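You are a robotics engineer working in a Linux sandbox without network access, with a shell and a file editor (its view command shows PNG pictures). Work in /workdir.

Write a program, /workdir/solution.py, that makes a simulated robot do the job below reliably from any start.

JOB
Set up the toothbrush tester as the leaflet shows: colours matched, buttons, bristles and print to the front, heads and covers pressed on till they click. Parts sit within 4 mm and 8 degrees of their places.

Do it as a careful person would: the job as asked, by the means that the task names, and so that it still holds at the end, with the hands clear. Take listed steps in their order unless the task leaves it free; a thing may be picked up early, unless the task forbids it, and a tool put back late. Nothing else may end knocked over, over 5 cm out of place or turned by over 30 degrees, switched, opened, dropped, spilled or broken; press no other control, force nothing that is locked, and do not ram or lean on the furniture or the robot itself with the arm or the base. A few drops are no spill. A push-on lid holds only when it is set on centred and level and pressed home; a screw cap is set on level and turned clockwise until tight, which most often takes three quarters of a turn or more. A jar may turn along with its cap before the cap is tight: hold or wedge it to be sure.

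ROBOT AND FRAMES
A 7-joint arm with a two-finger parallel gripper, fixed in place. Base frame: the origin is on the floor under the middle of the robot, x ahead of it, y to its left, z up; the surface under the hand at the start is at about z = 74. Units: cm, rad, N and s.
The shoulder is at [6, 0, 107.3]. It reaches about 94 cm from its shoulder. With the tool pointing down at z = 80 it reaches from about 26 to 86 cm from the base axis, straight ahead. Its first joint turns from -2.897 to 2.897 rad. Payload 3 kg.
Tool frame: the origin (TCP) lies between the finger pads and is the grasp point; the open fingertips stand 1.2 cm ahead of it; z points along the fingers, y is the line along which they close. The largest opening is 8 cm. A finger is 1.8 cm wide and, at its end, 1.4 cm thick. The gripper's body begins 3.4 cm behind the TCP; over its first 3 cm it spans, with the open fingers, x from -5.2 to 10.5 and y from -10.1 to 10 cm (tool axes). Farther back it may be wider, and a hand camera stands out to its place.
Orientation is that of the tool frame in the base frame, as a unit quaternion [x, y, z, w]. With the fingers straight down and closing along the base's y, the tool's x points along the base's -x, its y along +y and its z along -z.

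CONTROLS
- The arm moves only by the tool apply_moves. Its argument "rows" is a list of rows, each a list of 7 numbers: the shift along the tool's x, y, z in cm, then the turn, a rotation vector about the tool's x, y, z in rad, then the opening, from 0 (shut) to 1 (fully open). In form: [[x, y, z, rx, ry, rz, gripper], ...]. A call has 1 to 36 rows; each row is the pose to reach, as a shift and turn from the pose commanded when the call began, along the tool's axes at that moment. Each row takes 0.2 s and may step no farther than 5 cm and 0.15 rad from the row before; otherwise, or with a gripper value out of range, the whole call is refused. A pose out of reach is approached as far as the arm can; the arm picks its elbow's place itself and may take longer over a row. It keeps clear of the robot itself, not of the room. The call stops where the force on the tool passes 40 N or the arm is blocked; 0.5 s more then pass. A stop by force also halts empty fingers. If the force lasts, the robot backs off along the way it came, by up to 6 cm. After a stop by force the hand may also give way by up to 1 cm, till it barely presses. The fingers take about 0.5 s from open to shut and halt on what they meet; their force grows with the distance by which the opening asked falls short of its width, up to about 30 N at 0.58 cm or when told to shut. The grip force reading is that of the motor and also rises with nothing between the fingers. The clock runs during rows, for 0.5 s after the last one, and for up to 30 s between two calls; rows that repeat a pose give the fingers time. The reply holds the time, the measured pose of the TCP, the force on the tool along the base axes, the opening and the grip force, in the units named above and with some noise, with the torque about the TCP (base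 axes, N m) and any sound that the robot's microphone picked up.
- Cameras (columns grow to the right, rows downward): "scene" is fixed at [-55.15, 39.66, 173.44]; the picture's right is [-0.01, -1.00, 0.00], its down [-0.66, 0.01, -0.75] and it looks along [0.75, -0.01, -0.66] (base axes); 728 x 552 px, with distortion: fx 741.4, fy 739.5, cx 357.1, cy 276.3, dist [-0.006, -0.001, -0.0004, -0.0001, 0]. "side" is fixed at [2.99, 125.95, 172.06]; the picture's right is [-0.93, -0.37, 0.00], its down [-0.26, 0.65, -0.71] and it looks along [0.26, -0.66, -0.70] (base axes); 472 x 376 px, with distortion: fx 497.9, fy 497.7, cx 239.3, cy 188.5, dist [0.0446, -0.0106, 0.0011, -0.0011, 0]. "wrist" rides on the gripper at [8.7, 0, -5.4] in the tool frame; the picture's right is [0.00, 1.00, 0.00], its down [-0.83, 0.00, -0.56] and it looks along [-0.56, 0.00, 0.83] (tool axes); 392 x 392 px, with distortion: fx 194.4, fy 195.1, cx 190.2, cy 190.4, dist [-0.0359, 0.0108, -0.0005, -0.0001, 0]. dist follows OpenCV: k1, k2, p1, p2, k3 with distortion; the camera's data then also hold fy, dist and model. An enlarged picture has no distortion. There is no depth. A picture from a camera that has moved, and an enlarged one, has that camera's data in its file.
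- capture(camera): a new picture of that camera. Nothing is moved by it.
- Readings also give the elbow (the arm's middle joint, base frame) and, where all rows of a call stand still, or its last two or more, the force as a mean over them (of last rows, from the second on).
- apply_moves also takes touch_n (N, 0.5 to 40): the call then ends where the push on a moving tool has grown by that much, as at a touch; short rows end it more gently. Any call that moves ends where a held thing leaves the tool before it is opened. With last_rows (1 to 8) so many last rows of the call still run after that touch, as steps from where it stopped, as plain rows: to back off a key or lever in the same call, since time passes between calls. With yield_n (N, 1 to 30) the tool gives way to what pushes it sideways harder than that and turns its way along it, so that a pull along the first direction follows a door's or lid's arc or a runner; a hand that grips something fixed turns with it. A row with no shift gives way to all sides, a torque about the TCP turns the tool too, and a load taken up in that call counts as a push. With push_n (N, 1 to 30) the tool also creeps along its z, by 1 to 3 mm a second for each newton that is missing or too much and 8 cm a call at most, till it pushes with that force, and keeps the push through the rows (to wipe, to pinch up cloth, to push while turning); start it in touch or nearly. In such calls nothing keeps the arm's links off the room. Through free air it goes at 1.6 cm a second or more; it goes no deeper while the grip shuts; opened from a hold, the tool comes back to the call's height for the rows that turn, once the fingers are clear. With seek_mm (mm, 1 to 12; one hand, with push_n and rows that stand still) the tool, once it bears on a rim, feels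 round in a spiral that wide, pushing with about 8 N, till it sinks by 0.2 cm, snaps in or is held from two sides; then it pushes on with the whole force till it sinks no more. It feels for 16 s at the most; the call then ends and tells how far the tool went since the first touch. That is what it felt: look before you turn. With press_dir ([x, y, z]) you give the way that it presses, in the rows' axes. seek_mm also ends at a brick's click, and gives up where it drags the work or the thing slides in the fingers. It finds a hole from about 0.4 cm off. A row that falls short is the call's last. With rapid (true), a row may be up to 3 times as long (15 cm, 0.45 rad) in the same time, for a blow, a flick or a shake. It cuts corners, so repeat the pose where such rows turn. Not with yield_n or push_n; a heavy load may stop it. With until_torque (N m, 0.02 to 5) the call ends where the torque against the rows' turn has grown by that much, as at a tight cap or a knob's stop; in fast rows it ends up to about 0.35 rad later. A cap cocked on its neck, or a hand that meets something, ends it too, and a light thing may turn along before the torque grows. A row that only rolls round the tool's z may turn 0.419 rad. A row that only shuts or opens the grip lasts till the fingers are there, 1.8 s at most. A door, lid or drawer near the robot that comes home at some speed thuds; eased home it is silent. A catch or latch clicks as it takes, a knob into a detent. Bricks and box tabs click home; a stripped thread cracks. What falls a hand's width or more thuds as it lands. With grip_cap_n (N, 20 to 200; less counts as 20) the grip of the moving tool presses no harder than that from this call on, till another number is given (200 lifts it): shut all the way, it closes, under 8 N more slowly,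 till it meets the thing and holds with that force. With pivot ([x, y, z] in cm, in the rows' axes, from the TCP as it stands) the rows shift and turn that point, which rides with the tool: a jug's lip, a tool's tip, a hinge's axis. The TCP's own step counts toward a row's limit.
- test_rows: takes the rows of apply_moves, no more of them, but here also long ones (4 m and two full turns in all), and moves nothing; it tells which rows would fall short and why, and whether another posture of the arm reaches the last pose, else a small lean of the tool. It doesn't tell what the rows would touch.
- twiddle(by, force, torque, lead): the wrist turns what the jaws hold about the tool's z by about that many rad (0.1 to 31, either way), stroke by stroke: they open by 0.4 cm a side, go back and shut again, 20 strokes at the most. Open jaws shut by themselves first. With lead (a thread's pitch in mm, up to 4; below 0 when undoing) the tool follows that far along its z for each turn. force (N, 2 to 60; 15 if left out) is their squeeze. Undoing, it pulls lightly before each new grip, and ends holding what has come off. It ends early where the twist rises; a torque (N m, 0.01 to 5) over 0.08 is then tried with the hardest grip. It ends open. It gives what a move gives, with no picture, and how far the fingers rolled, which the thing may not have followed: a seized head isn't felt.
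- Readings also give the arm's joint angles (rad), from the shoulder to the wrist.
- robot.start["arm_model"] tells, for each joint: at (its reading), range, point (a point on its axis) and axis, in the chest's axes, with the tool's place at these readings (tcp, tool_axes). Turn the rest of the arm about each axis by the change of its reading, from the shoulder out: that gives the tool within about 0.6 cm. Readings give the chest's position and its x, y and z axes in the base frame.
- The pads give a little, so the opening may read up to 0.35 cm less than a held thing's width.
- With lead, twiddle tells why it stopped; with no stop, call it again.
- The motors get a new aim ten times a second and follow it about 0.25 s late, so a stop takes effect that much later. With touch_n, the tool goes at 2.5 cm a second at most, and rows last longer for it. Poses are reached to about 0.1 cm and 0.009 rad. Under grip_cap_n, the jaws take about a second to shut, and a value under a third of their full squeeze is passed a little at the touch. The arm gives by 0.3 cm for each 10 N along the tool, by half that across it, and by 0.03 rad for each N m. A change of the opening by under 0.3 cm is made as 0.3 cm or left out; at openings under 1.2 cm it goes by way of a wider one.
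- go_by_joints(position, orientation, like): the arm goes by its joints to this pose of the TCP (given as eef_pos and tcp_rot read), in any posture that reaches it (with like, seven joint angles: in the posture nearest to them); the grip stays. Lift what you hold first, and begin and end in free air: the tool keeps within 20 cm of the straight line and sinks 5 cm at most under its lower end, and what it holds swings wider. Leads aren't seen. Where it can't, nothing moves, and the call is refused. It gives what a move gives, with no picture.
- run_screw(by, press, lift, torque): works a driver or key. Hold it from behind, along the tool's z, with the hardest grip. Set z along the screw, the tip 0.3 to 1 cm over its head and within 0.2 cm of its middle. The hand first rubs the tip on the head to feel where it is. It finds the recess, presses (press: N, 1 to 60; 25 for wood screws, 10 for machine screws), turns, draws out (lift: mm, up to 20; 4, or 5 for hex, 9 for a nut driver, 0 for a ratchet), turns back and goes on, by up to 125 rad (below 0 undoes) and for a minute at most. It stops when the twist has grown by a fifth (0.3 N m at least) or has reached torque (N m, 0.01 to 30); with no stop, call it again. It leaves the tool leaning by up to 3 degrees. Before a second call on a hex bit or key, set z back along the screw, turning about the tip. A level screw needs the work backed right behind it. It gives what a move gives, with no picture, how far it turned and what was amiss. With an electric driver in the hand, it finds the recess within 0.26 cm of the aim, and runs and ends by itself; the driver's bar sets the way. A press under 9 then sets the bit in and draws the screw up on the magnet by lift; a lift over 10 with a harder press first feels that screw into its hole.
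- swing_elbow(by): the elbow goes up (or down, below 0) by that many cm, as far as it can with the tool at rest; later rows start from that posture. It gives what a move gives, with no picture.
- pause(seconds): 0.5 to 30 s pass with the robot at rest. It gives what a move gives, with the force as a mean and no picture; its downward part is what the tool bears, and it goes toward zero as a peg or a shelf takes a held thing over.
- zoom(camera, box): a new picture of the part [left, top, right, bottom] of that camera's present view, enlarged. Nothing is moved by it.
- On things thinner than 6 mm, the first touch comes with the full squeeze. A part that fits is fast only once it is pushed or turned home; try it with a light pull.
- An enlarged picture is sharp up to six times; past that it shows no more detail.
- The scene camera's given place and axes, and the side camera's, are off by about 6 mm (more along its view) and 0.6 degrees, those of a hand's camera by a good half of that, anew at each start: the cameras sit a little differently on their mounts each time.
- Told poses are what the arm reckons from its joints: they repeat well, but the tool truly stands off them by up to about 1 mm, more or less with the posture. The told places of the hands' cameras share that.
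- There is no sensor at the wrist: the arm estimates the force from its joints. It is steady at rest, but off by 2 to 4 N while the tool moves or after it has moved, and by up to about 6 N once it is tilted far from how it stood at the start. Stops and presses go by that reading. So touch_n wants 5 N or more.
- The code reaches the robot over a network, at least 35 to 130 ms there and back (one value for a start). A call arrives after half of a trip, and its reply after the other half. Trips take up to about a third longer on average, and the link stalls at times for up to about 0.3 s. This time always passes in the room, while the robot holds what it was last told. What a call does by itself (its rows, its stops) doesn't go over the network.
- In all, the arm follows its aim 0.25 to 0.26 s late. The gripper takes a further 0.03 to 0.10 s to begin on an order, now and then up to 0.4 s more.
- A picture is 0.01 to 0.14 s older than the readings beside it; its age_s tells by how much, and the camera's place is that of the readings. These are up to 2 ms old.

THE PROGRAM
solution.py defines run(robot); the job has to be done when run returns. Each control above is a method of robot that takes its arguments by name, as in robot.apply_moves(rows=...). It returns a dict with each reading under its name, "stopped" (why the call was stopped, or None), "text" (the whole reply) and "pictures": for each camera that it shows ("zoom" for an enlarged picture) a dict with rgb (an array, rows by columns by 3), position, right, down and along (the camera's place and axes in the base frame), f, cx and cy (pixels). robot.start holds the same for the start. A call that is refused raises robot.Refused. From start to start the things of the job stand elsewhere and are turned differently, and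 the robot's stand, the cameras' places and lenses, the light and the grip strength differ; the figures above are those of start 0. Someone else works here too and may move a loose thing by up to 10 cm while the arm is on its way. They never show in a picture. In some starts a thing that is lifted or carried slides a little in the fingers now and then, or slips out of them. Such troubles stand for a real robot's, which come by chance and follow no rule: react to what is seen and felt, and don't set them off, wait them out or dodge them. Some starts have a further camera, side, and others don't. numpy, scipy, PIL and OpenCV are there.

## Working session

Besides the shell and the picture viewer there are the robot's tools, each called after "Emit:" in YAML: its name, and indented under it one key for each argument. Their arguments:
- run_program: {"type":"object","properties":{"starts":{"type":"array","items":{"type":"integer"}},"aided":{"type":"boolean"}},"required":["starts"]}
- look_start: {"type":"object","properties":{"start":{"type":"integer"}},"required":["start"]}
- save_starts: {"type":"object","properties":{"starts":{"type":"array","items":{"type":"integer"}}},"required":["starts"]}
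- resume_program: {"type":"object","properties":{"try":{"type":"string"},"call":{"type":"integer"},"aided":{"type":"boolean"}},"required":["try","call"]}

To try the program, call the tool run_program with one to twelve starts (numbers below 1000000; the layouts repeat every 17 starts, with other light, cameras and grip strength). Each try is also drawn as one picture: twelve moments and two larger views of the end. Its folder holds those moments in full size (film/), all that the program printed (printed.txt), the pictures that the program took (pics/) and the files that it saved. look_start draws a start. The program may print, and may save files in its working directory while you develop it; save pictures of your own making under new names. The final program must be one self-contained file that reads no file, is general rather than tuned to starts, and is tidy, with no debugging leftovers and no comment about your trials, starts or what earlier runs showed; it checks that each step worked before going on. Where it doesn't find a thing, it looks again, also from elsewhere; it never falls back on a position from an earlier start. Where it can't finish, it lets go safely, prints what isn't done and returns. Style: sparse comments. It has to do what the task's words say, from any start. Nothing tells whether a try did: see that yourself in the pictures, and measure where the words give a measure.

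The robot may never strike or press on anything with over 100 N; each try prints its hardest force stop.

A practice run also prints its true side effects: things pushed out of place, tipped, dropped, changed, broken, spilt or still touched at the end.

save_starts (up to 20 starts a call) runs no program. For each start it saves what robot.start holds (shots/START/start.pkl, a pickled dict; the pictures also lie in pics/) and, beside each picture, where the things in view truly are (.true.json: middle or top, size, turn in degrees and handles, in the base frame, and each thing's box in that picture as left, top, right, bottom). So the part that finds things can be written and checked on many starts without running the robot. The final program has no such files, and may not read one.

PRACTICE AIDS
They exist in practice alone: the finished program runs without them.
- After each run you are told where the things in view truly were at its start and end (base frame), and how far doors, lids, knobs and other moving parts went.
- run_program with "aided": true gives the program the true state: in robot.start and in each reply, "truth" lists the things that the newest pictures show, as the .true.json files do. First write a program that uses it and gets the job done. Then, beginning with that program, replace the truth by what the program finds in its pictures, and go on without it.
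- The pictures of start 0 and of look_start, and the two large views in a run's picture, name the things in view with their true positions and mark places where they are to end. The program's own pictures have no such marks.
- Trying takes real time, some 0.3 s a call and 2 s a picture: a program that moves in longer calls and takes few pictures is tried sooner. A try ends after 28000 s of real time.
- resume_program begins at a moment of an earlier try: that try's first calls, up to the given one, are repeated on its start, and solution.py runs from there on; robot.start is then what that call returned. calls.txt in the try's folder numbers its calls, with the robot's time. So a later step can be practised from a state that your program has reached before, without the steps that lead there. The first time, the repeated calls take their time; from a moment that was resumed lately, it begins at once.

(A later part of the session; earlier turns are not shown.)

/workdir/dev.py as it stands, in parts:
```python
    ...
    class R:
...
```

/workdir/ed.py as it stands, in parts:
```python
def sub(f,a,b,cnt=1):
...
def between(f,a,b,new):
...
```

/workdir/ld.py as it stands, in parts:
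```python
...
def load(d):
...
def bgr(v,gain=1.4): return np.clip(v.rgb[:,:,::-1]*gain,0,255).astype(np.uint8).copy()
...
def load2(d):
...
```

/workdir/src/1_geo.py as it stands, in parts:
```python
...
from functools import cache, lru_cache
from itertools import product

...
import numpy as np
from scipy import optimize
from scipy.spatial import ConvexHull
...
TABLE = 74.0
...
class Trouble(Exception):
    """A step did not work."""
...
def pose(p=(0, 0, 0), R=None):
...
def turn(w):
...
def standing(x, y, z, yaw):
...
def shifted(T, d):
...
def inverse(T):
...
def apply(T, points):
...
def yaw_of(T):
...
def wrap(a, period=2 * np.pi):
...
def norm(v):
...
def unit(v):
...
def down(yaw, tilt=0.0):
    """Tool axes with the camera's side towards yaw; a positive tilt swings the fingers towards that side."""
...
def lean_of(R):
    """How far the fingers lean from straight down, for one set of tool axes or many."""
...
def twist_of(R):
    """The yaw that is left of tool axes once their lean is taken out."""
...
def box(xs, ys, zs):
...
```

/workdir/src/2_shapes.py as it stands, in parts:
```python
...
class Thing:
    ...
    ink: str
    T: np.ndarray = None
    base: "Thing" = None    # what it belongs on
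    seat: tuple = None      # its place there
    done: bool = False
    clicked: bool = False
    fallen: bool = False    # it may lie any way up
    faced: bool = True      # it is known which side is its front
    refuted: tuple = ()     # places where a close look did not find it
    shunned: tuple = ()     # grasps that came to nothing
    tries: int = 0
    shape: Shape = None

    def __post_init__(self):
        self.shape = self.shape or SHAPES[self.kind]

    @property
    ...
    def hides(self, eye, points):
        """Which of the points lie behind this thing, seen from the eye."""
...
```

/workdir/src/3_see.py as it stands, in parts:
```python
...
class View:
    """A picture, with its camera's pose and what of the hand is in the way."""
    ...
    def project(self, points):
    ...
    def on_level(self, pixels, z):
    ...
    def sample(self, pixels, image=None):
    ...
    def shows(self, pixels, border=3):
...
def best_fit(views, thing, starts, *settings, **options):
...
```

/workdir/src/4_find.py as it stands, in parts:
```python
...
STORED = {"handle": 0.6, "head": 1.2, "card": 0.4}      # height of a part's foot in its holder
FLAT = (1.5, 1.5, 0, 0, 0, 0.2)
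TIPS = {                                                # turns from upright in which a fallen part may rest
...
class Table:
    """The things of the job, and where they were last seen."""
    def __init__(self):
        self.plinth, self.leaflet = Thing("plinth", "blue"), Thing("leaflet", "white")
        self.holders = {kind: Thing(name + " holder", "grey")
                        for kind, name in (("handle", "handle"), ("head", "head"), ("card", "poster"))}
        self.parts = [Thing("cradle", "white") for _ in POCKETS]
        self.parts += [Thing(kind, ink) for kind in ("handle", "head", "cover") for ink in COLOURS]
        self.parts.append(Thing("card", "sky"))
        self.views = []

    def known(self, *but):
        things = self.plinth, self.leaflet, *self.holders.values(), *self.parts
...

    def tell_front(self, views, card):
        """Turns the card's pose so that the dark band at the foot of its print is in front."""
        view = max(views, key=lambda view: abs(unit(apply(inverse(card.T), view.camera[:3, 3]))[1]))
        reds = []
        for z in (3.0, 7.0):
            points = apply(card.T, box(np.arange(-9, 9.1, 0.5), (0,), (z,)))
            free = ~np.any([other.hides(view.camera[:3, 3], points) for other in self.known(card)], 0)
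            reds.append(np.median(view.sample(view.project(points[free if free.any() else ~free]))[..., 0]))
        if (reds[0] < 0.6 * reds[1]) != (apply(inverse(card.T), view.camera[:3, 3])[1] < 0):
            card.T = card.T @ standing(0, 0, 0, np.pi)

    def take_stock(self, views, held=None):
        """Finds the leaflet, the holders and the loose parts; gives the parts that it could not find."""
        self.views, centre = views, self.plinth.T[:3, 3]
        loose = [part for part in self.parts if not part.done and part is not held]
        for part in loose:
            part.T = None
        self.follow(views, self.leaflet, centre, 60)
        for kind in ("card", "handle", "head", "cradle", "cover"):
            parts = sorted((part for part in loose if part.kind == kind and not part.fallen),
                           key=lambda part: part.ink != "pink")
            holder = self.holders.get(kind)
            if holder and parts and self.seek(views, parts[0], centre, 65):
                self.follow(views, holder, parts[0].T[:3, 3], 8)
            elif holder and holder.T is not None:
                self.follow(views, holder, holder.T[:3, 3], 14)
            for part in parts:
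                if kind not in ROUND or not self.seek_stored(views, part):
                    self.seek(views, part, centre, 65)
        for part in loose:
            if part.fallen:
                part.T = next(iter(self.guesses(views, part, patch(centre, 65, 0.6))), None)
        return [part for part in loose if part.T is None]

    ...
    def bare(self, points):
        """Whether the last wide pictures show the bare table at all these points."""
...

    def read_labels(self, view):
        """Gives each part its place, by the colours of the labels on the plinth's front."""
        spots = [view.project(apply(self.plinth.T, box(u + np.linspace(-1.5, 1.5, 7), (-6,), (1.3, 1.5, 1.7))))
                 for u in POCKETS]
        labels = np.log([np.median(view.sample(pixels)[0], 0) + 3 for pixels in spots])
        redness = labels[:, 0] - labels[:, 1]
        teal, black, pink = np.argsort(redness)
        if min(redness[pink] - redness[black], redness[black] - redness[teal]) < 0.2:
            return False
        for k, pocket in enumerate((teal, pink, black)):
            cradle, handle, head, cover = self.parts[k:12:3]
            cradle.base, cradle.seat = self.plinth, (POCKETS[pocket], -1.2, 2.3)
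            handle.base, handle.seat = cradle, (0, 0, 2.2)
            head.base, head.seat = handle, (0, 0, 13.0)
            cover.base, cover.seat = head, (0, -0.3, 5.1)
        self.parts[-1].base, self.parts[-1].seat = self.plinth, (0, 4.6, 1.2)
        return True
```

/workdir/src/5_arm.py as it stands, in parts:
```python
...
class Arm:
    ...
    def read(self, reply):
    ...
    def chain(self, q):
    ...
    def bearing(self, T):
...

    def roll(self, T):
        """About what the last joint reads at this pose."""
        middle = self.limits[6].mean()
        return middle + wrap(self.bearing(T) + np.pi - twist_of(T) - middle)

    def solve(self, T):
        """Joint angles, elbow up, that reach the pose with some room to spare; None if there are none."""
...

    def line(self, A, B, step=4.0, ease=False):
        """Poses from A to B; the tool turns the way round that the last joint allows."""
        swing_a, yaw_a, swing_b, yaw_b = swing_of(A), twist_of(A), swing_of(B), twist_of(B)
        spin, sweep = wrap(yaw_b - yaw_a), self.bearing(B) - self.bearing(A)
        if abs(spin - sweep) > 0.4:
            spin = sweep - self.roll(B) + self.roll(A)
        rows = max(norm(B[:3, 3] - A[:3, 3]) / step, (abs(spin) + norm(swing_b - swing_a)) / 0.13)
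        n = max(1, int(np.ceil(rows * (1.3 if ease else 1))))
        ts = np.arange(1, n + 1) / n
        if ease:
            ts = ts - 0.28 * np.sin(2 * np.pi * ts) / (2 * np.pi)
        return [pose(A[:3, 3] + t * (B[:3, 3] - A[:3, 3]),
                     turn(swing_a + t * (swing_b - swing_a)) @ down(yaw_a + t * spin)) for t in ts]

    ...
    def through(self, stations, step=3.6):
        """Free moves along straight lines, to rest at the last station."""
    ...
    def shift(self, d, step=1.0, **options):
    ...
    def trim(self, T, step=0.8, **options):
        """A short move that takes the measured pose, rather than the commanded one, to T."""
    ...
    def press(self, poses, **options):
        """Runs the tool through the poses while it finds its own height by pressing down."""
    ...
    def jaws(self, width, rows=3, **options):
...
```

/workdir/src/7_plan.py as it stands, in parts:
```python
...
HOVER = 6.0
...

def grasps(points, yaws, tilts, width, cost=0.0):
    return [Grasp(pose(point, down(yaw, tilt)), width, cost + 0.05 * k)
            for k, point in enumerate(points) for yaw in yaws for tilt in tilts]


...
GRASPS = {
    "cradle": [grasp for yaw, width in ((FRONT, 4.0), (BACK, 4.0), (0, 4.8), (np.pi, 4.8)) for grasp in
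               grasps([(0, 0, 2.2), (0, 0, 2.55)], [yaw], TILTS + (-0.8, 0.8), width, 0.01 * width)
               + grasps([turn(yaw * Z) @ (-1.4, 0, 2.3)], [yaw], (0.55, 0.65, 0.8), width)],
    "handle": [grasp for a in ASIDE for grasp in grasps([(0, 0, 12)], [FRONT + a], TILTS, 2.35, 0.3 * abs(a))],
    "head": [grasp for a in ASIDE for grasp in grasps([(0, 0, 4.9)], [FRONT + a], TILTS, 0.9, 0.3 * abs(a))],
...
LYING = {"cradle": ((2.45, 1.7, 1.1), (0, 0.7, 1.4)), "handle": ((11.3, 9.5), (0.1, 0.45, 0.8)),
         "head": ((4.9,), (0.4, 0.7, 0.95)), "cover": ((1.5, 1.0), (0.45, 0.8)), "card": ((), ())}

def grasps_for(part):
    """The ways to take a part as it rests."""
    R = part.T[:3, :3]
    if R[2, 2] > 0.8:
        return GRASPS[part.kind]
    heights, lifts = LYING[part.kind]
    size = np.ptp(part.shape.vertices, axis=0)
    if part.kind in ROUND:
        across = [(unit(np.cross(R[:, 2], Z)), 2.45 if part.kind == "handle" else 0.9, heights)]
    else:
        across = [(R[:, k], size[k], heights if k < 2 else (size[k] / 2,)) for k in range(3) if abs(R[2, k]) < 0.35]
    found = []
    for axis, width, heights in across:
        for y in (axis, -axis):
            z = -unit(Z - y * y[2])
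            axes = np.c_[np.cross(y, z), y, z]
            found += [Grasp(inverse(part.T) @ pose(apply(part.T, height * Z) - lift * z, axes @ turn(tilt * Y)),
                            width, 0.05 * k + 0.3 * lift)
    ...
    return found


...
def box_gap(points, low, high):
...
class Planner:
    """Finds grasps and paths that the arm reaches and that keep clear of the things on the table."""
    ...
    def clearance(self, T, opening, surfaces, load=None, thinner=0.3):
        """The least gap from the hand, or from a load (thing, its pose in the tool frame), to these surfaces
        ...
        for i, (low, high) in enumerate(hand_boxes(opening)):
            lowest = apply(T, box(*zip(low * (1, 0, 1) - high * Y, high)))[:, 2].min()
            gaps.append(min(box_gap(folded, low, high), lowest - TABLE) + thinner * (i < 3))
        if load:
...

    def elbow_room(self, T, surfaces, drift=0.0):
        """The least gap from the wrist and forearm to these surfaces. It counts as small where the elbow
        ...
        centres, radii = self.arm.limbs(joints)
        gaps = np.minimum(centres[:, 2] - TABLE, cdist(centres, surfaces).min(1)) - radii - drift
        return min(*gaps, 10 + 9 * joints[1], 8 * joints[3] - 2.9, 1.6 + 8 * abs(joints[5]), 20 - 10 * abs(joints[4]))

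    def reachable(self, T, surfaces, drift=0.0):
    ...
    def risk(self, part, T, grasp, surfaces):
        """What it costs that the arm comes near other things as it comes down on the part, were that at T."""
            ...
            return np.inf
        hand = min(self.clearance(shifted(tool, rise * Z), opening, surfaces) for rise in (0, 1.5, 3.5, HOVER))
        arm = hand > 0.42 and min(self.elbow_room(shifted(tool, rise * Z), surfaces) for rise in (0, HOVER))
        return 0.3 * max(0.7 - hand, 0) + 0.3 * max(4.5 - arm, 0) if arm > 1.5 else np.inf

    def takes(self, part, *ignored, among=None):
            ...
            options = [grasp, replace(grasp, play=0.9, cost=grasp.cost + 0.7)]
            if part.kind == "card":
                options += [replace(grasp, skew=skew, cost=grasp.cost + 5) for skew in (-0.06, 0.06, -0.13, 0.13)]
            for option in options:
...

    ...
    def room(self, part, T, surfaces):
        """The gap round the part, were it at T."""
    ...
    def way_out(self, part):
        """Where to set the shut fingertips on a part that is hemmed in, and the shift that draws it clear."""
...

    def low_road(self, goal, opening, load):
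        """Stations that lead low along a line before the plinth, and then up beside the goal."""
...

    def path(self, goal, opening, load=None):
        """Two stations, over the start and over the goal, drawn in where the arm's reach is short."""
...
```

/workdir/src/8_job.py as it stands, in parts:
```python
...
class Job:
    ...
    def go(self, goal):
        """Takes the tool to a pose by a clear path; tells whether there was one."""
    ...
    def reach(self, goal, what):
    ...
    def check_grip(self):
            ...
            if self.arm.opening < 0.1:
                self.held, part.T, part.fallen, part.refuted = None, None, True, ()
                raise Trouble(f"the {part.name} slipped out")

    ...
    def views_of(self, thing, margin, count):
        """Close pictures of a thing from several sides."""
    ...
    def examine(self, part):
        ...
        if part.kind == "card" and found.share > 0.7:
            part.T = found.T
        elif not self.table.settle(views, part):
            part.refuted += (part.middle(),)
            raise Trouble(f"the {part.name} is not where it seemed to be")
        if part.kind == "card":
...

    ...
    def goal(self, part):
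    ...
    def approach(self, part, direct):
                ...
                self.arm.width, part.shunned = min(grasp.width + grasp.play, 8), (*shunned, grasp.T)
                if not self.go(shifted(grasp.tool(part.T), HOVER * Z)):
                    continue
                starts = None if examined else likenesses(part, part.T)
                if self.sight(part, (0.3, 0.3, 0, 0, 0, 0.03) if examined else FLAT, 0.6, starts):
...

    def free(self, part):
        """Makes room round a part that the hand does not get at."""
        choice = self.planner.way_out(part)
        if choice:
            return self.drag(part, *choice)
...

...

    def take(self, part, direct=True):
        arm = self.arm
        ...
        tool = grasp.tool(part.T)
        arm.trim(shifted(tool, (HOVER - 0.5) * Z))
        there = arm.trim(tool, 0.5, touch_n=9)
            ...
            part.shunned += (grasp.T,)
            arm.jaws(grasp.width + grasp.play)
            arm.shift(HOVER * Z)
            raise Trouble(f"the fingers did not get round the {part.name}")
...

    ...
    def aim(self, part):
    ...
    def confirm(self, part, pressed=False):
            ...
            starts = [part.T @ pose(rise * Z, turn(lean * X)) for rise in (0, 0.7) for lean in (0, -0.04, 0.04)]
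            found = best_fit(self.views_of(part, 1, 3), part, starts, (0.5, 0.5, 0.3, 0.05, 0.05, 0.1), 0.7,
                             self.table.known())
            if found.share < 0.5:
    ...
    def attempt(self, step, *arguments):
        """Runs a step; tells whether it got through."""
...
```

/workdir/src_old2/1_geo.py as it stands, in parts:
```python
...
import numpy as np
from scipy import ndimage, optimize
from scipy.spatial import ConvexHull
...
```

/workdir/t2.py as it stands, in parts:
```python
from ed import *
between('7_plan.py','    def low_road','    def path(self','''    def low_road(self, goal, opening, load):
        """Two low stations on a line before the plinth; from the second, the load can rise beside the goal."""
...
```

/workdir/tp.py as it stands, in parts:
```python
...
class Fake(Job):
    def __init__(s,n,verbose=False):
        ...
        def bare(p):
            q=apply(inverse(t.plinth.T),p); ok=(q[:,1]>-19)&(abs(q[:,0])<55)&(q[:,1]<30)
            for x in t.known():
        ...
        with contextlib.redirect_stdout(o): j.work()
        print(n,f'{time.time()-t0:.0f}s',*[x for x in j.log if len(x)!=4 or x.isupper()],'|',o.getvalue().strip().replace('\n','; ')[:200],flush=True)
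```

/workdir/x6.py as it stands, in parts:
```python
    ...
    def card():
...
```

Emit:
resume_program:
  try: "025_start247"
  call: 626
  aided: true

```text
start 247: the program ran to its end; ended at 1180 s after 27 calls; force stops 0; side effects: none; picture: runs/026_start247/film.png
truly, at the start (base frame, cm): brush cradle middle [58.2, 2.1, 75.6], turned -127.0 degrees; teal toothbrush handle middle [52.7, -15.4, 82.0], turned -119.0 degrees; brush cradle middle [36.6, -14.7, 75.6], turned 108.0 degrees; pink toothbrush handle middle [49.7, -20.9, 82.0], turned -119.0 degrees; brush cradle middle [64.8, -29.3, 75.6], turned 52.0 degrees; black toothbrush handle middle [55.7, -10.0, 82.0], turned -119.0 degrees; back card middle [31.5, -63.3, 81.4], turned -137.0 degrees; teal brush head middle [15.5, -61.4, 78.7], turned -126.0 degrees; teal head cover middle [18.0, -36.9, 75.0], turned -104.0 degrees; pink brush head middle [22.0, -52.5, 78.7], turned -126.0 degrees; pink head cover middle [15.4, -47.5, 75.0], turned 25.0 degrees; black brush head middle [18.7, -57.0, 78.7], turned -126.0 degrees; black head cover middle [18.6, -28.4, 75.0], turned -13.0 degrees; head holder middle [18.8, -57.1, 75.3], turned -126.0 degrees; poster holder middle [31.5, -63.3, 75.3], turned -137.0 degrees; tester plinth middle [36.4, -36.4, 75.5], turned -135.0 degrees
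truly, at the end (base frame, cm): brush cradle middle [41.1, -30.1, 77.9], turned -135.0 degrees; teal toothbrush handle middle [41.1, -30.1, 85.9], turned -135.0 degrees; brush cradle middle [30.1, -41.1, 77.9], turned 45.0 degrees; pink toothbrush handle middle [35.6, -35.6, 85.9], turned -135.0 degrees; brush cradle middle [35.6, -35.6, 77.9], turned 45.0 degrees; black toothbrush handle middle [30.1, -41.2, 85.9], turned -135.0 degrees; back card middle [-0.2, -62.5, 74.1], turned -121.0 degrees; teal brush head middle [41.0, -30.0, 95.0], turned -135.0 degrees; teal head cover middle [40.9, -29.9, 97.6], turned -135.0 degrees; pink brush head middle [35.6, -35.5, 95.0], turned -135.0 degrees; pink head cover middle [35.4, -35.4, 97.6], turned 46.0 degrees; black brush head middle [30.0, -41.1, 95.0], turned -135.0 degrees; black head cover middle [29.8, -40.9, 97.6], turned -135.0 degrees; head holder middle [18.9, -57.0, 75.3], turned -126.0 degrees; poster holder middle [31.5, -63.3, 75.3], turned -137.0 degrees
['stopped', 'text', 'time_s', 'eef_pos', 'tcp_rot', 'force', 'torque', 'opening', 'finger_force', 'joint angles', 'elbow', 'chest position', 'chest axes', '0.97 times; it has an f, cx and cy of its own', 'truth', 'pictures', 'arm_model']
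card [-3.2, -59.5, 74.1] -150.0 90
[ -3.15 -59.56  75.52] [0.2 2.  3.2]
8 45.836623610465864 (0, 0, 0) [ -3.18 -59.69  75.49] [-1.2  1.6  9.7]
card [-3.2, -59.4, 74.1] -106.0 90
[ -3.2  -59.47  75.5 ] [-0.3  1.9  2.6]
5 -45.836623610465864 (0, 0, 0) [ -3.23 -59.54  75.5 ] [-0.5  2.5  3.6]
card [-3.1, -59.4, 74.1] -149.0 90
[ -3.19 -59.44  75.52] [-0.4  2.1  2.9]
8 0.0 (-3, 3, 0) [ -6.07 -56.67  75.51] [ 0.4 -0.9  9.9]
card [-6.0, -56.6, 74.1] -149.0 90
[ -5.99 -56.62  75.52] [-0.4  3.7  3.2]
8 28.64788975654116 (6, -6, 0) [ -0.1  -62.69  75.52] [-2.3  4.6  8.3]
card [-0.2, -62.5, 74.1] -121.0 90
```

```bash
cd /workdir; cat > /tmp/s1.py <<'EOF'
import sys; sys.path.insert(0,'/workdir')
from ld import *
V,F,m=load2('runs/025_start247')
a=np.hstack([bgr(V[i]) for i in (161,164,155)])
cv2.imwrite('v/a.png',a)
for n,px in ((9,[(350,268),(497,265)]),(2,[(861-520,310)]),(5,[(101,660-394)]),(13,[(866-520,712-394)])):
    p=pickle.load(open(f'shots/{n}/start.pkl','rb'))['pictures']['scene']; v=View(p,pose(p['position'],np.c_[p['right'],p['down'],p['along']]))
    print(v.on_level(np.array(px)*1.4,74))
EOF
python /tmp/s1.py; grep -h "card" runs/017_start108/out.txt | tail -8 | cut -c1-160; ls pics v | head -30
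```

```text
[[ 16.222 -13.86   74.   ]
 [-21.106 -11.461  74.   ]]
[[16.158 22.051 74.   ]]
[[17.65  21.979 74.   ]]
[[17.275 21.721 74.   ]]
TAKE card call 419 t 820.8
there is no way to bring the card to its place; looking again
TAKE card call 436 t 865.7
there is no way to bring the card to its place; looking again
TAKE card call 453 t 910.0
there is no way to bring the card to its place; looking again
TAKE card call 470 t 954.1
there is no way to bring the card to its place; looking again
pics:

v:
a.png
b.png
bare.png
c.png
cover.png
cradle.png
handle.png
head.png
plinth.png
```

View /workdir/v/a.png

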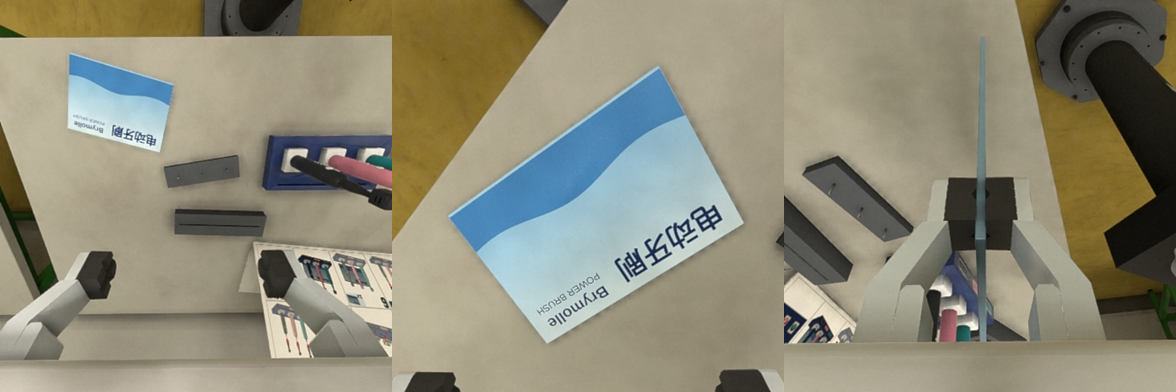

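```bash
cd /workdir; cat > /tmp/s1.py <<'EOF'
import sys; sys.path.insert(0,'/workdir')
from tp import *
j=Fake(9); a=j.arm; print(a.limits)
for r in (45,55,65,75):
  for rel in range(0,181,20):
    out=[]
    for flip in (1,-1):
        z=turn(np.radians(rel)*Z)@X; y=flip*Z; T=pose((6+r,0,74.15),np.c_[np.cross(y,z),y,z]); q=a.solve(T)
        out.append('-' if q is None else f'{q.round(1)} roll {a.roll(T):.1f}')
    if out!=['-','-']: print(r,rel,*out)
for n in range(17):
    P=Fake(n).plinth.T; print(apply(inverse(P),(6,0,74))[:2].round(),end=' ')
EOF
python /tmp/s1.py
```

```text
[[-2.862  2.862]
 [-1.728  1.728]
 [-2.862  2.862]
 [ 0.105  3.037]
 [-2.862  2.862]
 [-0.576  3.124]
 [-3.648  2.077]]
45 20 [-0.3  0.8  0.   2.6  2.5  1.8 -1.7] roll 1.2 -
45 40 [-0.4  0.8  0.   2.4  2.   1.6 -1.7] roll 0.9 -
45 60 [-0.5  0.9  0.   2.2  1.6  1.6 -1.5] roll 0.5 -
45 80 [-0.5  0.9  0.   2.   1.3  1.6 -1.4] roll 0.2 -
45 100 [-0.4  1.   0.   1.8  1.   1.7 -1.3] roll -0.2 -
45 120 [-0.3  1.1  0.   1.6  0.8  1.9 -1.3] roll -0.5 -
45 140 [-0.3  1.2  0.   1.3  0.5  2.1 -1.3] roll -0.9 [-0.3  1.2  0.   1.3  0.5  2.1  1.9] roll 2.3
45 160 [-0.1  1.4  0.   1.1  0.3  2.3 -1.4] roll -1.2 [-0.1  1.4  0.   1.1  0.3  2.3  1.8] roll 1.9
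45 180 [-0.   1.4  0.   0.9  0.   2.4 -1.6] roll -1.6 [0.  1.4 0.  0.9 0.  2.4 1.6] roll 1.6
55 20 [-0.2  0.9  0.   2.3  2.6  1.6 -1.6] roll 1.2 -
55 40 [-0.3  0.9  0.   2.2  2.1  1.5 -1.5] roll 0.9 -
55 60 [-0.4  1.   0.   2.   1.7  1.5 -1.4] roll 0.5 -
55 80 [-0.4  1.1  0.   1.7  1.4  1.6 -1.2] roll 0.2 -
55 100 [-0.4  1.2  0.   1.4  1.1  1.8 -1.1] roll -0.2 -
55 120 [-0.3  1.4  0.   1.   0.9  2.1 -1. ] roll -0.5 -
65 20 [-0.1  0.9  0.   2.   2.6  1.4 -1.5] roll 1.2 -
65 40 [-0.2  1.   0.   1.9  2.2  1.4 -1.3] roll 0.9 -
65 60 [-0.3  1.1  0.   1.7  1.8  1.5 -1.2] roll 0.5 -
65 80 [-0.3  1.2  0.   1.3  1.4  1.7 -1. ] roll 0.2 -
65 100 [-0.3  1.6  0.   0.7  1.2  1.9 -0.8] roll -0.2 -
75 20 [-0.1  1.1  0.   1.6  2.7  1.2 -1.4] roll 1.2 -
75 40 [-0.2  1.2  0.   1.5  2.2  1.3 -1.2] roll 0.9 -
75 60 [-0.2  1.3  0.   1.2  1.8  1.4 -1. ] roll 0.5 -
[  4. -52.] [  9. -57.] [ -1. -47.] [  9. -47.] [  9. -52.] [  4. -62.] [  9. -57.] [  9. -57.] [  9. -57.] [ -4. -47.] [ 14. -57.] [  4. -52.] [ -1. -52.] [ -6. -62.] [-14. -47.] [  4. -62.] [ -1. -62.] 
```

```bash
cd /workdir; cp -r src src_old6; cat > /tmp/e1.py <<'EOF'
import sys; sys.path.insert(0,'/workdir')
from ed import *
between('5_arm.py','    def roll(self','    def line(','''    def roll(self, T, near=None):
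        """What the last joint would read at this pose, were the fingers to point straight down."""
        near = self.limits[6].mean() if near is None else near
        return near + wrap(self.bearing(T) + np.pi - twist_of(T) - near)

    def solve(self, T):
        """Joint angles, elbow up, that reach the pose with some room to spare; None if there are none."""
        q = np.array([self.bearing(T), 0.3, 0, 1.9, 0, 0.9, self.roll(T)])
        low, high = self.limits[:, 0] + 0.08, self.limits[:, 1] - 0.08
        low[3], high[3] = 0.56, self.limits[3, 1] - 0.02
        middle = self.limits[6].mean()
        for _ in range(40):
            tool, pivots, axes = self.chain(q)
            error = np.r_[(T[:3, 3] - tool[:3, 3]) / 40, cv2.Rodrigues(T[:3, :3] @ tool[:3, :3].T)[0][:, 0]]
            if norm(error) < 2e-3:
                return q if low[6] < q[6] < high[6] else None
            J = np.vstack([np.cross(axes, tool[:3, 3] - pivots).T / 40, axes.T]) * (1, 1, 0, 1, 1, 1, 1)
            step = J.T @ np.linalg.solve(J @ J.T + 1e-3 * np.eye(6), error)
            q = q + step / max(1, norm(step) / 0.5)
            q = np.r_[np.clip(q, low, high)[:6], middle + wrap(q[6] - middle)]
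        return None

''')
sub('5_arm.py','''        if abs(spin - sweep) > 0.4:
            spin = sweep - self.roll(B) + self.roll(A)
''','''        if abs(spin - sweep) > 0.4:
            first, last = (self.roll(T, None if q is None else q[6]) for T, q in ((A, self.solve(A)), (B, self.solve(B))))
            spin = sweep - last + first
''')
# table edge
sub('4_find.py','''        self.views = []
''','''        self.views = []
        self.edge = None        # a pose on the table's front edge, with y inwards
''')
between('4_find.py','    def tell_front(','    def take_stock(','''    def tell_front(self, views, card):
        """Turns the card's pose to agree with its print, which has a dark band at the foot. Its back is plain."""
        view = max(views, key=lambda view: abs(unit(apply(inverse(card.T), view.camera[:3, 3]))[1]))
        reds = []
        for z in (3.0, 7.0, 11.0):
            points = apply(card.T, box(np.arange(-9, 9.1, 0.5), (0,), (z,)))
            free = ~np.any([other.hides(view.camera[:3, 3], points) for other in self.known(card)], 0)
            reds.append(np.median(view.sample(view.project(points[free if free.any() else ~free]))[..., 0]))
        foot, top = np.array(reds)[::2] < 0.6 * reds[1]
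        if (foot or top) != (apply(inverse(card.T), view.camera[:3, 3])[1] < 0):
            card.T = card.T @ standing(0, 0, 0, np.pi)
        swung_round = card.lost is not None and abs(card.T[2, 2]) < 0.3 and card.T[:3, 0] @ card.lost[:3, 0] < 0
        if not foot and (top or swung_round):
            card.T = card.T @ pose(14 * Z, turn(np.pi * Y))

''')
sub('4_find.py','''    def read_labels(''','''    def find_edge(self):
        """Finds the table's front edge, as the clearest long step in colour before the plinth."""
        depths, clearest = np.arange(-45, -8, 0.2), 0.03
        for yaw in np.linspace(-0.2, 0.2, 81):
            frame, steps = self.plinth.T @ standing(0, 0, 0, yaw), []
            for view in self.views:
                pixels = view.project(apply(frame, box(np.arange(-45, 46, 3), depths, (0,))))
                colours = np.log(view.sample(pixels)[0].clip(0) + 5).reshape(-1, len(depths), 3)
                seen = view.shows(pixels).reshape(-1, len(depths))
                steps.append(np.ma.array(norm(colours[:, 2:] - colours[:, :-2]), mask=~(seen[:, 2:] & seen[:, :-2])))
            steps = np.ma.vstack(steps)
            clear = np.where(steps.count(0) > 30, np.ma.median(steps, 0).filled(0), 0)
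            if clear.max() > clearest:
                clearest, self.edge = clear.max(), frame @ pose(depths[clear.argmax() + 1] * Y)

    def gap(self, points):
        """How far a set of points keeps over the table, or else beyond its edge and the robot's stand."""
        over = points[..., 2].min(-1) - TABLE
        if self.edge is None:
            return over
        return np.maximum(over, np.minimum(-apply(inverse(self.edge), points)[..., 1], norm(points[..., :2]) - STAND).min(-1))

    def read_labels(''')
sub('4_find.py','''FLAT = (''','''STAND = 30                                              # radius of the robot's stand
FLAT = (''')
sub('2_shapes.py','''    refuted: tuple''','''    lost: np.ndarray = None     # its pose when it slipped out of the hand
    refuted: tuple''')
sub('8_job.py','''self.held, part.T, part.fallen, part.refuted = None, None, True, ()''','''self.held, part.T, part.lost, part.fallen, part.refuted = None, None, part.T, True, ()''')
# planner
sub('7_plan.py','''            lowest = apply(T, box(*zip(low * (1, 0, 1) - high * Y, high)))[:, 2].min()
            gaps.append(min(box_gap(folded, low, high), lowest - TABLE) + thinner * (i < 3))''','''            corners = apply(T, box(*zip(low * (1, 0, 1) - high * Y, high)))
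            gaps.append(min(box_gap(folded, low, high), self.table.gap(corners)) + thinner * (i < 3))''')
sub('7_plan.py','np.minimum(centres[:, 2] - TABLE, cdist','np.minimum(self.table.gap(centres[:, None]), cdist')
sub('7_plan.py','''        hand = min(self.clearance(shifted(tool, rise * Z), opening, surfaces) for rise in (0, 1.5, 3.5, HOVER))
        arm = hand > 0.42 and min(self.elbow_room(shifted(tool, rise * Z), surfaces) for rise in (0, HOVER))''','''        hand = min(self.clearance(backed(tool, distance), opening, surfaces) for distance in (0, 1.5, 3.5, HOVER))
        arm = hand > 0.42 and min(self.elbow_room(backed(tool, distance), surfaces) for distance in (0, HOVER))''')
sub('7_plan.py','''def grasps(points''','''def level(tool):
    return lean_of(tool) > 1.5


def backed(tool, distance):
    """Where the hand comes from: from above, or from behind if it is level."""
    return shifted(tool, distance * (-tool[:3, 2] if level(tool) else Z))


def grasps(points''')
sub('7_plan.py','''    if R[2, 2] > 0.8:
        return GRASPS''','''    if R[2, 2] > 0.8 or part.kind == "card":
        return GRASPS''')
sub('7_plan.py',''', "card": ((), ())}''','}')
sub('7_plan.py','''            if part.kind == "card":
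                options +=''','''            if part.kind == "card" and part.T[2, 2] > 0.99:
                options +=''')
sub('7_plan.py','''    def low_road(''','''    def way_to_edge(self, card):
        """Poses by which a flat card slides to where the hand can take it by a corner that juts over the edge."""
        edge, surfaces = self.table.edge, self.surfaces(card)
        face = pose(R=turn(np.sign(card.T[2, 1]) * np.pi / 2 * X)) @ pose(-7 * Z)
        us, vs, yaws = np.arange(-62, 63, 2), np.arange(2, 62, 2), np.arange(24) * np.pi / 12
        spots, low = box(us, vs, (0,)), apply(inverse(edge), surfaces[surfaces[:, 2] < TABLE + 0.5])
        gaps = np.array([cdist(*(p @ turn(yaw * Z)[:, :2] / (10, 7) for p in (spots, low)), "chebyshev").min(1) - 1
                         for yaw in yaws])
        places = apply(edge, spots)
        open_ground = (self.table.bare(places) | (norm(places - card.middle()) < 15)) & (spots[:, 1] > 3)
        toll = np.where(open_ground & (norm(places[:, :2]) < 83), 1 + 100 * np.maximum(0.2 - gaps, 0), np.inf)
        toll = np.pad(toll.reshape(len(yaws), len(us), len(vs))[:, 1:-1, 1:-1], ((0,), (1,), (1,)), constant_values=np.inf)

        def laid(k, i, j, inset=0.0):
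            return edge @ standing(us[i], vs[j] + inset, 0.15, yaws[k]) @ face

        here, steps = inverse(edge) @ card.T @ inverse(face), box(*[(-1, 0, 1)] * 3).astype(int)
        start = (round(yaw_of(here) / yaws[1]) % len(yaws), abs(us - here[0, 3]).argmin(), abs(vs - here[1, 3]).argmin())
        cost = np.full(toll.shape, np.inf)
        cost[start] = 0
        for _ in range(100):
            reached = ndimage.grey_erosion(cost, structure=-0.3 * norm(steps).reshape(3, 3, 3), mode="wrap")
            cost = np.minimum(cost, reached + toll)
        for k, i in zip(*np.unravel_index(np.argsort(cost[:, :, 1], axis=None), cost.shape[:2])):
            if not cost[k, i, 1] < 400:
                return []
            moved = laid(k, i, 1, inset=0.7)
            jutting = [grasp for grasp in GRASPS["card"] if grasp.cost < 2 and self.table.gap(grasp.tool(moved)[None, :3, 3]) > 1.5]
            if any(self.risk(card, moved, grasp, surfaces) < 0.3 for grasp in jutting):
                cells = [np.array([k, i, 1])]
                while tuple(cells[-1]) != start:
                    around = (cells[-1] + steps) % cost.shape
                    cells.append(around[np.argmin(cost[tuple(around.T)] + 0.3 * norm(steps))])
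                return [laid(*cell) for cell in cells[-2::-1] or cells]

    def stroke(self, card, way):
        """Poses of the open fingertips on the card's middle that take it along as much of the way as they can."""
        surfaces, best = self.surfaces(card), []
        flat = pose(card.middle()) @ standing(0, 0, 0, yaw_of(card.T))
        for yaw in np.arange(24) * np.pi / 12:
            tools = [pose(card.middle(T) + 1.35 * Z, down(yaw_of(T) + yaw)) for T in [card.T, *way]]
            tools = list(takewhile(lambda T: self.clearance(shifted(T, 0.3 * Z), 8, surfaces) > 0.7 and self.reachable(T, surfaces), tools))
            best = max(best, tools, key=len)
        return best

    def low_road(''')
sub('7_plan.py','''        flat = pose(card.middle()) @ standing(0, 0, 0, yaw_of(card.T))
''','')
sub('1_geo.py','import product','import product, takewhile')
sub('1_geo.py','from scipy import optimize','from scipy import ndimage, optimize')
# job
sub('8_job.py','''                if not self.go(shifted(grasp.tool(part.T), HOVER * Z)):
                    continue
''','''                if not self.go(backed(grasp.tool(part.T), HOVER)):
                    continue
                if level(self.arm.at):
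                    return grasp
''')
sub('8_job.py','arm.trim(shifted(tool, (HOVER - 0.5) * Z))','arm.trim(backed(tool, HOVER - 0.5))')
sub('8_job.py','''            arm.jaws(grasp.width + grasp.play)
            arm.shift(HOVER * Z)''','''            arm.jaws(grasp.width + grasp.play)
            arm.through([backed(arm.aim, HOVER)], 1.0)''')
sub('8_job.py','''        choice = self.planner.way_out(part)
''','''        if part.kind == "card" and abs(part.T[2, 1]) > 0.7:
            return self.slide(part)
        choice = self.planner.way_out(part)
''')
sub('8_job.py','''    def take(self''','''    def slide(self, card):
        """Slides a card that lies flat towards the table's edge, with the open fingertips on its face."""
        arm = self.arm
        self.table.find_edge()
        if self.table.edge is None:
            raise Trouble("the table's edge was not found")
        tools = self.planner.stroke(card, self.planner.way_to_edge(card))
        if len(tools) < 2:
            raise Trouble("there is no way to slide the card to the table's edge")
        arm.jaws(8)
        self.reach(shifted(tools[0], HOVER * Z), "the card")
        arm.trim(shifted(tools[0], -0.3 * Z), 0.3, touch_n=7)
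        for A, B in zip(tools, tools[1:]):
            arm.press(arm.line(arm.aim, shifted(B, (arm.aim[2, 3] - B[2, 3]) * Z), 0.7), push_n=8)
        arm.shift(HOVER * Z, 0.5)
        card.T = tools[-1] @ inverse(tools[0]) @ card.T

    def take(self''')
sub('8_job.py','for A, B in zip(tools, tools[1:]):\n            arm.press(arm.line(arm.aim, shifted(B, (arm.aim[2, 3] - B[2, 3]) * Z), 0.7), push_n=8)','for T in tools[1:]:\n            arm.press(arm.line(arm.aim, shifted(T, (arm.aim[2, 3] - T[2, 3]) * Z), 0.7), push_n=8)')
sub('8_job.py','''            found = best_fit(self.views_of(part, 1, 3), part, starts, (0.5, 0.5, 0.3, 0.05, 0.05, 0.1), 0.7,
                             self.table.known())''','''            views = self.views_of(part, 1, 3)
            found = best_fit(views, part, starts, (0.5, 0.5, 0.3, 0.05, 0.05, 0.1), 0.7, self.table.known())''')
sub('8_job.py','''            part.T = found.T
        part.done =''','''            part.T = found.T
            if part.kind == "card" and part.lost is not None:
                self.table.tell_front(views, part)
        part.done =''')
EOF
python /tmp/e1.py; sh mk.sh; cat > /tmp/s1.py <<'EOF'
import sys,time; sys.path.insert(0,'/workdir')
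from ld import *
for d in sorted(glob.glob('runs/025*')):
    V,F,m=load2(d); t=Table(); f=[f for f in F if f['kind']=='plinth'][-1]; t.plinth.T=f['T']
    W=[v for v in V if v.f<200]; t.views=W[1:6] if len(W)==6 else W[-5:]; t0=time.time(); t.find_edge(); e=inverse(t.plinth.T)@t.edge; print(d[-3:],len(W),e[:3,3].round(2),round(yaw_of(e),3),round(time.time()-t0,1))
EOF
python /tmp/s1.py; sh tpa.sh | cut -c1-150
```

```text
238 8 [ -0.  -23.6   0. ] 0.0 1.4
239 12 [  0.12 -23.6    0.  ] 0.005 1.4
240 7 [ -0.12 -23.6   -0.  ] -0.005 1.4
241 8 [  0.12 -23.6    0.  ] 0.005 1.4
242 8 [  0.  -23.4   0. ] -0.0 1.4
243 7 [ -0.  -23.6   0. ] 0.0 1.4
244 7 [  0.  -23.6   0. ] -0.0 1.4
245 12 [ -0.12 -23.6    0.  ] -0.005 1.5
246 7 [ -0.  -23.6   0. ] 0.0 1.6
247 72 [ -0.  -23.6   0. ] 0.0 1.4
248 7 [ -0.  -23.6  -0. ] -0.0 1.4
249 13 [  0.12 -23.6    0.  ] 0.005 1.5
0 23s scar[9,0.00] DOWN[-27.   9.] RE[9,0.97] | the tester is set up
1 31s scar[9,0.00] DOWN[-39.  -6.] RE[9,0.97] | the tester is set up
2 24s wcra gap2.6 scar[9,0.00] DOWN[-24.   9.] RE[9,0.97] | the tester is set up
3 41s wcra gap2.6 scar[9,0.00] DOWN[-30. -12.] RE[9,0.97] | the tester is set up
4 23s scar[9,0.97] gap2.6 | the tester is set up
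5 31s scar[9,0.00] gap3.9 DOWN[  6. -15.] RE[9,0.97] | the tester is set up
6 30s tcov gap4.0 scar[9,0.00] DOWN[ 39. -12.] RE[9,0.97] | the tester is set up
7 40s scar[9,0.00] DOWN[-39.  -6.] RE[9,0.97] | the tester is set up
8 60s DOWN[-21. -12.] DOWN[ 39. -12.] DOWN[-12. -12.] wcra t0.55 gap3.2 DOWN[-39. -12.] scar[9,0.97] | the tester is set up
9 24s tcov gap3.3 scar[9,0.00] DOWN[ 36. -12.] RE[9,0.97] | the tester is set up
10 21s FEWVIEWS tcov gap3.6 scar[9,0.97] | the tester is set up
11 29s bcov t0.50 gap2.9 scar[9,0.00] DOWN[ 24. -12.] RE[9,0.97] | the tester is set up
12 31s bcovn t0.50 gap2.0 scar[9,0.00] DOWN[-36.  12.] RE[9,0.97] | the tester is set up
13 35s scar[9,0.00!]s DOWN[-24. -12.] RE[9,0.97] | the tester is set up
14 35s phea gap4.0 scar[9,0.00] DOWN[-39.  -9.] RE[9,0.97] | the tester is set up
15 34s wcra gap2.9 tcov gap3.9 DRAGpink cover scar[9,0.00] DOWN[  6. -15.] RE[9,0.97] | the tester is set up
16 39s DOWN[-21. -12.] scar[-9,0.00!] DOWN[-21. -12.] RE[-9,0.97] | the tester is set up
```

```bash
cd /workdir; sed -i 's/ok=(q\[:,1\]>-19)/ok=(q[:,1]>-23)/' tp.py; cat > tk.py <<'EOF'
# flat-card map: python tk.py seed count [indices]
from tp import *
rng=np.random.default_rng(int(sys.argv[1])); only=[int(x) for x in sys.argv[3:]]
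for it in range(int(sys.argv[2])):
    n=int(rng.integers(17)); j=Fake(n); t=j.table
    for p in t.parts[:12]: p.T=j.goal(p); p.done=True
    p=t.parts[12]; S=j.planner.surfaces(p); P=t.plinth.T
    t.find_edge=lambda: setattr(t,'edge',P@pose(-23.6*Y))
    while True:
        c=np.array([rng.uniform(-48,48),rng.uniform(-19,22),0]); s=rng.choice([-1,1]); yaw=rng.uniform(0,6.28)
        T=P@standing(*c[:2],.15,yaw)@pose(R=turn(s*np.pi/2*X))@pose(-7*Z)
        if j.planner.room(p,T,S)>0.1: break
    if only and it not in only: continue
    p.T=T; p.fallen=True; j.arm.at=pose((55*np.cos(j.arm.bearing(P)),55*np.sin(j.arm.bearing(P)),114),down(j.arm.bearing(P)+np.pi)); j.arm.aim=j.arm.at.copy()
    def slide(c,j=j):
        j.want=0; Job.slide(j,c); j.log.append('SLID%s'%apply(inverse(P),c.middle())[:2].round())
    j.slide=slide
    t0=time.time(); o=io.StringIO()
    with contextlib.redirect_stdout(o):
        while not p.done and p.tries<3:
            if not j.attempt(j.advance,p): j.attempt(j.survey)
    print(it,'OK ' if p.done else 'BAD',n,c[:2].round(),s,f'{np.degrees(yaw):.0f} r{norm(apply(P,c)[:2]):.0f}',f'{time.time()-t0:.0f}s',*j.log[:8],'|',o.getvalue().strip().replace('\n','; ')[:70],flush=True)
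EOF
export OMP_NUM_THREADS=1 OPENBLAS_NUM_THREADS=1; (timeout 550 python tk.py 1 14 > /tmp/a.txt 2>&1 & timeout 550 python tk.py 2 14 > /tmp/b.txt 2>&1; wait); cut -c1-200 /tmp/a.txt /tmp/b.txt
```

```text
0 OK  8 [ 43. -13.] 1 341 r62 4s SLID[ 44. -20.] scar[9,0.97!] | 
1 OK  4 [  5. -18.] 1 194 r39 7s SLID[ 26. -20.] scar[9,1.20!] | 
2 OK  12 [-23.  12.] -1 175 r71 5s SLID[-50. -20.] scar[9,0.97] | 
3 BAD 4 [-34.  15.] 1 246 r81 5s SURVEY SURVEY SURVEY | there is no way to slide the card to the table's edge; there is no way
4 OK  12 [-30.  14.] 1 69 r75 6s SLID[-48. -20.] scar[-9,0.97!] gap3.8 | 
5 OK  8 [48. -9.] -1 26 r68 5s SLID[ 48. -20.] scar[-9,1.20!] | 
6 BAD 4 [-23.  12.] -1 46 r74 7s SLID[-34.  14.] SURVEY SURVEY SURVEY | there is no way to slide the card to the table's edge; there is no way
7 OK  11 [-28.  -7.] -1 113 r57 9s SLID[-28. -20.] scar[-9,0.30!] gap2.2 DOWN[-27. -12.] RE[-9,0.97] | 
8 OK  12 [-46.   1.] 1 103 r71 4s SLID[-46. -20.] scar[-9,1.08!] | 
9 BAD 16 [-46.  -7.] -1 359 r73 34s SLID[-46. -20.] SLID[-46. -20.] SLID[-46. -20.] SLID[-46. -20.] SLID[-46. -20.] SURVEY SLID[-46. -20.] SLID[-46. -20.] | the hand does not get at the card; the hand
10 OK  6 [-36. -10.] -1 140 r66 11s SLID[-36. -20.] scar[-9,0.00!] DOWN[-24. -18.] RE[-9,0.97] | 
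11 OK  9 [-24. -16.] 1 194 r43 15s SLID[-26. -20.] scar[9,0.00] DOWN[ 39. -18.] SURVEY DOWN[ 39. -18.] RE[9,0.97] | there is no way to set the card down
12 BAD 16 [-33.  20.] 1 184 r91 4s SURVEY SURVEY SURVEY | there is no way to slide the card to the table's edge; there is no way
13 OK  2 [ 42. -18.] -1 130 r58 4s SLID[ 44. -20.] scar[-9,0.97!] | 
0 OK  14 [-38. -11.] 1 318 r50 11s SLID[-38. -20.] scar[9,0.97!] gap3.9 SURVEY FEWVIEWS | there is no way to bring the card
1 BAD 8 [-27. -15.] -1 14 r57 72s SLID[-28. -20.] SLID[-28. -20.] SLID[-28. -20.] SLID[-28. -20.] SLID[-28. -20.] SURVEY SLID[-28. -20.] SLID[-28. -20.] | the hand does not get at the card; the hand d
2 BAD 8 [-47.  15.] -1 40 r92 1s SURVEY SURVEY SURVEY | the camera does not get at the card; the camera does not get at the ca
3 BAD 14 [-47. -13.] -1 76 r54 89s SLID[-48. -20.] SLID[-48. -20.] SLID[-48. -20.] SLID[-48. -20.] SLID[-48. -20.] SURVEY SLID[-48. -20.] SLID[-48. -20.] | the hand does not get at the card; the hand 
4 OK  13 [ 45. -17.] -1 201 r74 5s SLID[ 44. -20.] scar[9,0.00] gap3.9 DOWN[-30. -18.] UNREACH RE[9,0.97] | 
5 OK  15 [-38. -19.] 1 326 r61 5s SLID[-40. -20.] scar[9,0.00] DOWN[-18. -18.] RE[9,0.97] | 
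6 OK  14 [-37. -11.] -1 298 r49 10s SLID[-44. -20.] scar[9,1.20] gap3.9 SURVEY FEWVIEWS | there is no way to bring the card
7 OK  1 [ 44. -18.] 1 262 r58 9s SLID[ 44. -20.] scar[9,1.20] SURVEY UNREACH JOINTS FEWVIEWS | there is no way to bring the card
8 BAD 13 [-47.  18.] 1 344 r92 1s SURVEY SURVEY SURVEY | the camera does not get at the card; the camera does not get at the ca
9 OK  2 [-46. -17.] 1 317 r53 4s SLID[-46. -20.] scar[9,0.00] DOWN[-24.   9.] RE[9,0.97] | 
10 BAD 11 [-34.  19.] -1 34 r83 5s SURVEY SURVEY SURVEY | there is no way to slide the card to the table's edge; there is no way
11 OK  11 [ 34. -12.] -1 359 r56 4s SLID[ 34. -20.] scar[9,0.97] | 
12 OK  13 [-44.  -2.] -1 263 r73 5s SLID[-46. -20.] scar[9,1.20] | 
13 OK  12 [ 20. -17.] 1 237 r46 10s SLID[ 22. -20.] scar[9,1.20] gap3.9 SURVEY UNREACH JOINTS FEWVIEWS | there is no way to bring the card
```

```bash
cd /workdir; cat > /tmp/s2.py <<'EOF'
import sys; sys.path.insert(0,'/workdir')
import tp
from tp import *
p0=Planner.path; seen=[0]
def path(self,goal,opening,load=None):
    r=p0(self,goal,opening,load)
    if r is None and (level(goal) or level(self.arm.aim)) and seen[0]<1:
        seen[0]+=1; a=self.arm; S=self.surfaces(*(load or ())[:1]); A,B=a.aim,goal; print('NO PATH',a.solve(A),a.solve(B))
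        for h in (100,):
            A2=shifted(A,(h-A[2,3])*Z); B2=shifted(B,(h-B[2,3])*Z)
            for T in a.line(A,A2,6)+a.line(A2,B2,6)[::2]+a.line(B2,B,6):
                q=a.solve(T); print(T[:3,3].round(),round(lean_of(T),1),None if q is None else q.round(1),round(self.elbow_room(T,S,0),1),round(self.clearance(T,opening,S,load),1))
    return r
Planner.path=path
exec(open('tk.py').read().replace('from tp import *',''))
EOF
export OMP_NUM_THREADS=1 OPENBLAS_NUM_THREADS=1; (timeout 550 python /tmp/s2.py 1 14 9 > /tmp/a.txt 2>&1 & timeout 550 python /tmp/s2.py 2 14 7 > /tmp/b.txt 2>&1; wait); cut -c1-200 /tmp/a.txt /tmp/b.txt
```

```text
9 BAD 16 [-46.  -7.] -1 359 r73 33s SLID[-46. -20.] SLID[-46. -20.] SLID[-46. -20.] SLID[-46. -20.] SLID[-46. -20.] SURVEY SLID[-46. -20.] SLID[-46. -20.] | the hand does not get at the card; the hand
7 OK  1 [ 44. -18.] 1 262 r58 8s SLID[ 44. -20.] scar[9,1.20] SURVEY UNREACH JOINTS FEWVIEWS | NO PATH [-0.614  0.68   0.     2.392  1.59   1.57   1.641] [ 0.447  0.
```

```bash
cd /workdir; sed -i 's/with contextlib.redirect_stdout(o):/with contextlib.redirect_stdout(sys.stdout if only else o):/' tk.py; export OMP_NUM_THREADS=1 OPENBLAS_NUM_THREADS=1; timeout 550 python /tmp/s2.py 2 14 7 | cut -c1-150
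```

```text
NO PATH [-0.614  0.68   0.     2.392  1.59   1.57   1.641] [ 0.447  0.647  0.     1.682  1.163  1.641 -2.385]
[49. -5. 85.] 1.6 [-0.6  0.5  0.   2.5  1.6  1.6  1.7] 4.1 7.5
[49. -5. 90.] 1.6 [-0.6  0.4  0.   2.5  1.6  1.6  1.8] 4.1 9.7
[49. -5. 95.] 1.6 [-0.6  0.2  0.   2.6  1.6  1.6  1.9] 4.1 10.7
[ 49.  -5. 100.] 1.6 None -1.0 15.7
[ 49.  -2. 100.] 1.5 None -1.0 15.8
[ 49.   4. 100.] 1.3 None -1.0 16.3
[ 50.  10. 100.] 1.2 None -1.0 11.1
[ 50.  16. 100.] 1.1 [ 0.  -0.1  0.   2.5  1.4  1.2 -3.4] 6.3 5.2
[ 50.  22. 100.] 1.1 [ 0.1  0.   0.   2.4  1.3  1.2 -3.1] 7.3 0.6
[ 50.  28. 100.] 1.1 [ 0.3  0.1  0.   2.3  1.2  1.3 -2.9] 8.1 -0.1
[ 50.  34. 100.] 1.2 [ 0.3  0.3  0.   2.1  1.1  1.4 -2.6] 8.5 0.1
[ 50.  40. 100.] 1.3 [ 0.4  0.5  0.   1.8  1.1  1.6 -2.4] 8.5 3.2
[51. 43. 96.] 1.3 [ 0.4  0.6  0.   1.7  1.2  1.6 -2.4] 8.4 3.9
there is no way to bring the card
7 OK  1 [ 44. -18.] 1 262 r58 9s SLID[ 44. -20.] scar[9,1.20] SURVEY UNREACH JOINTS FEWVIEWS | 
```

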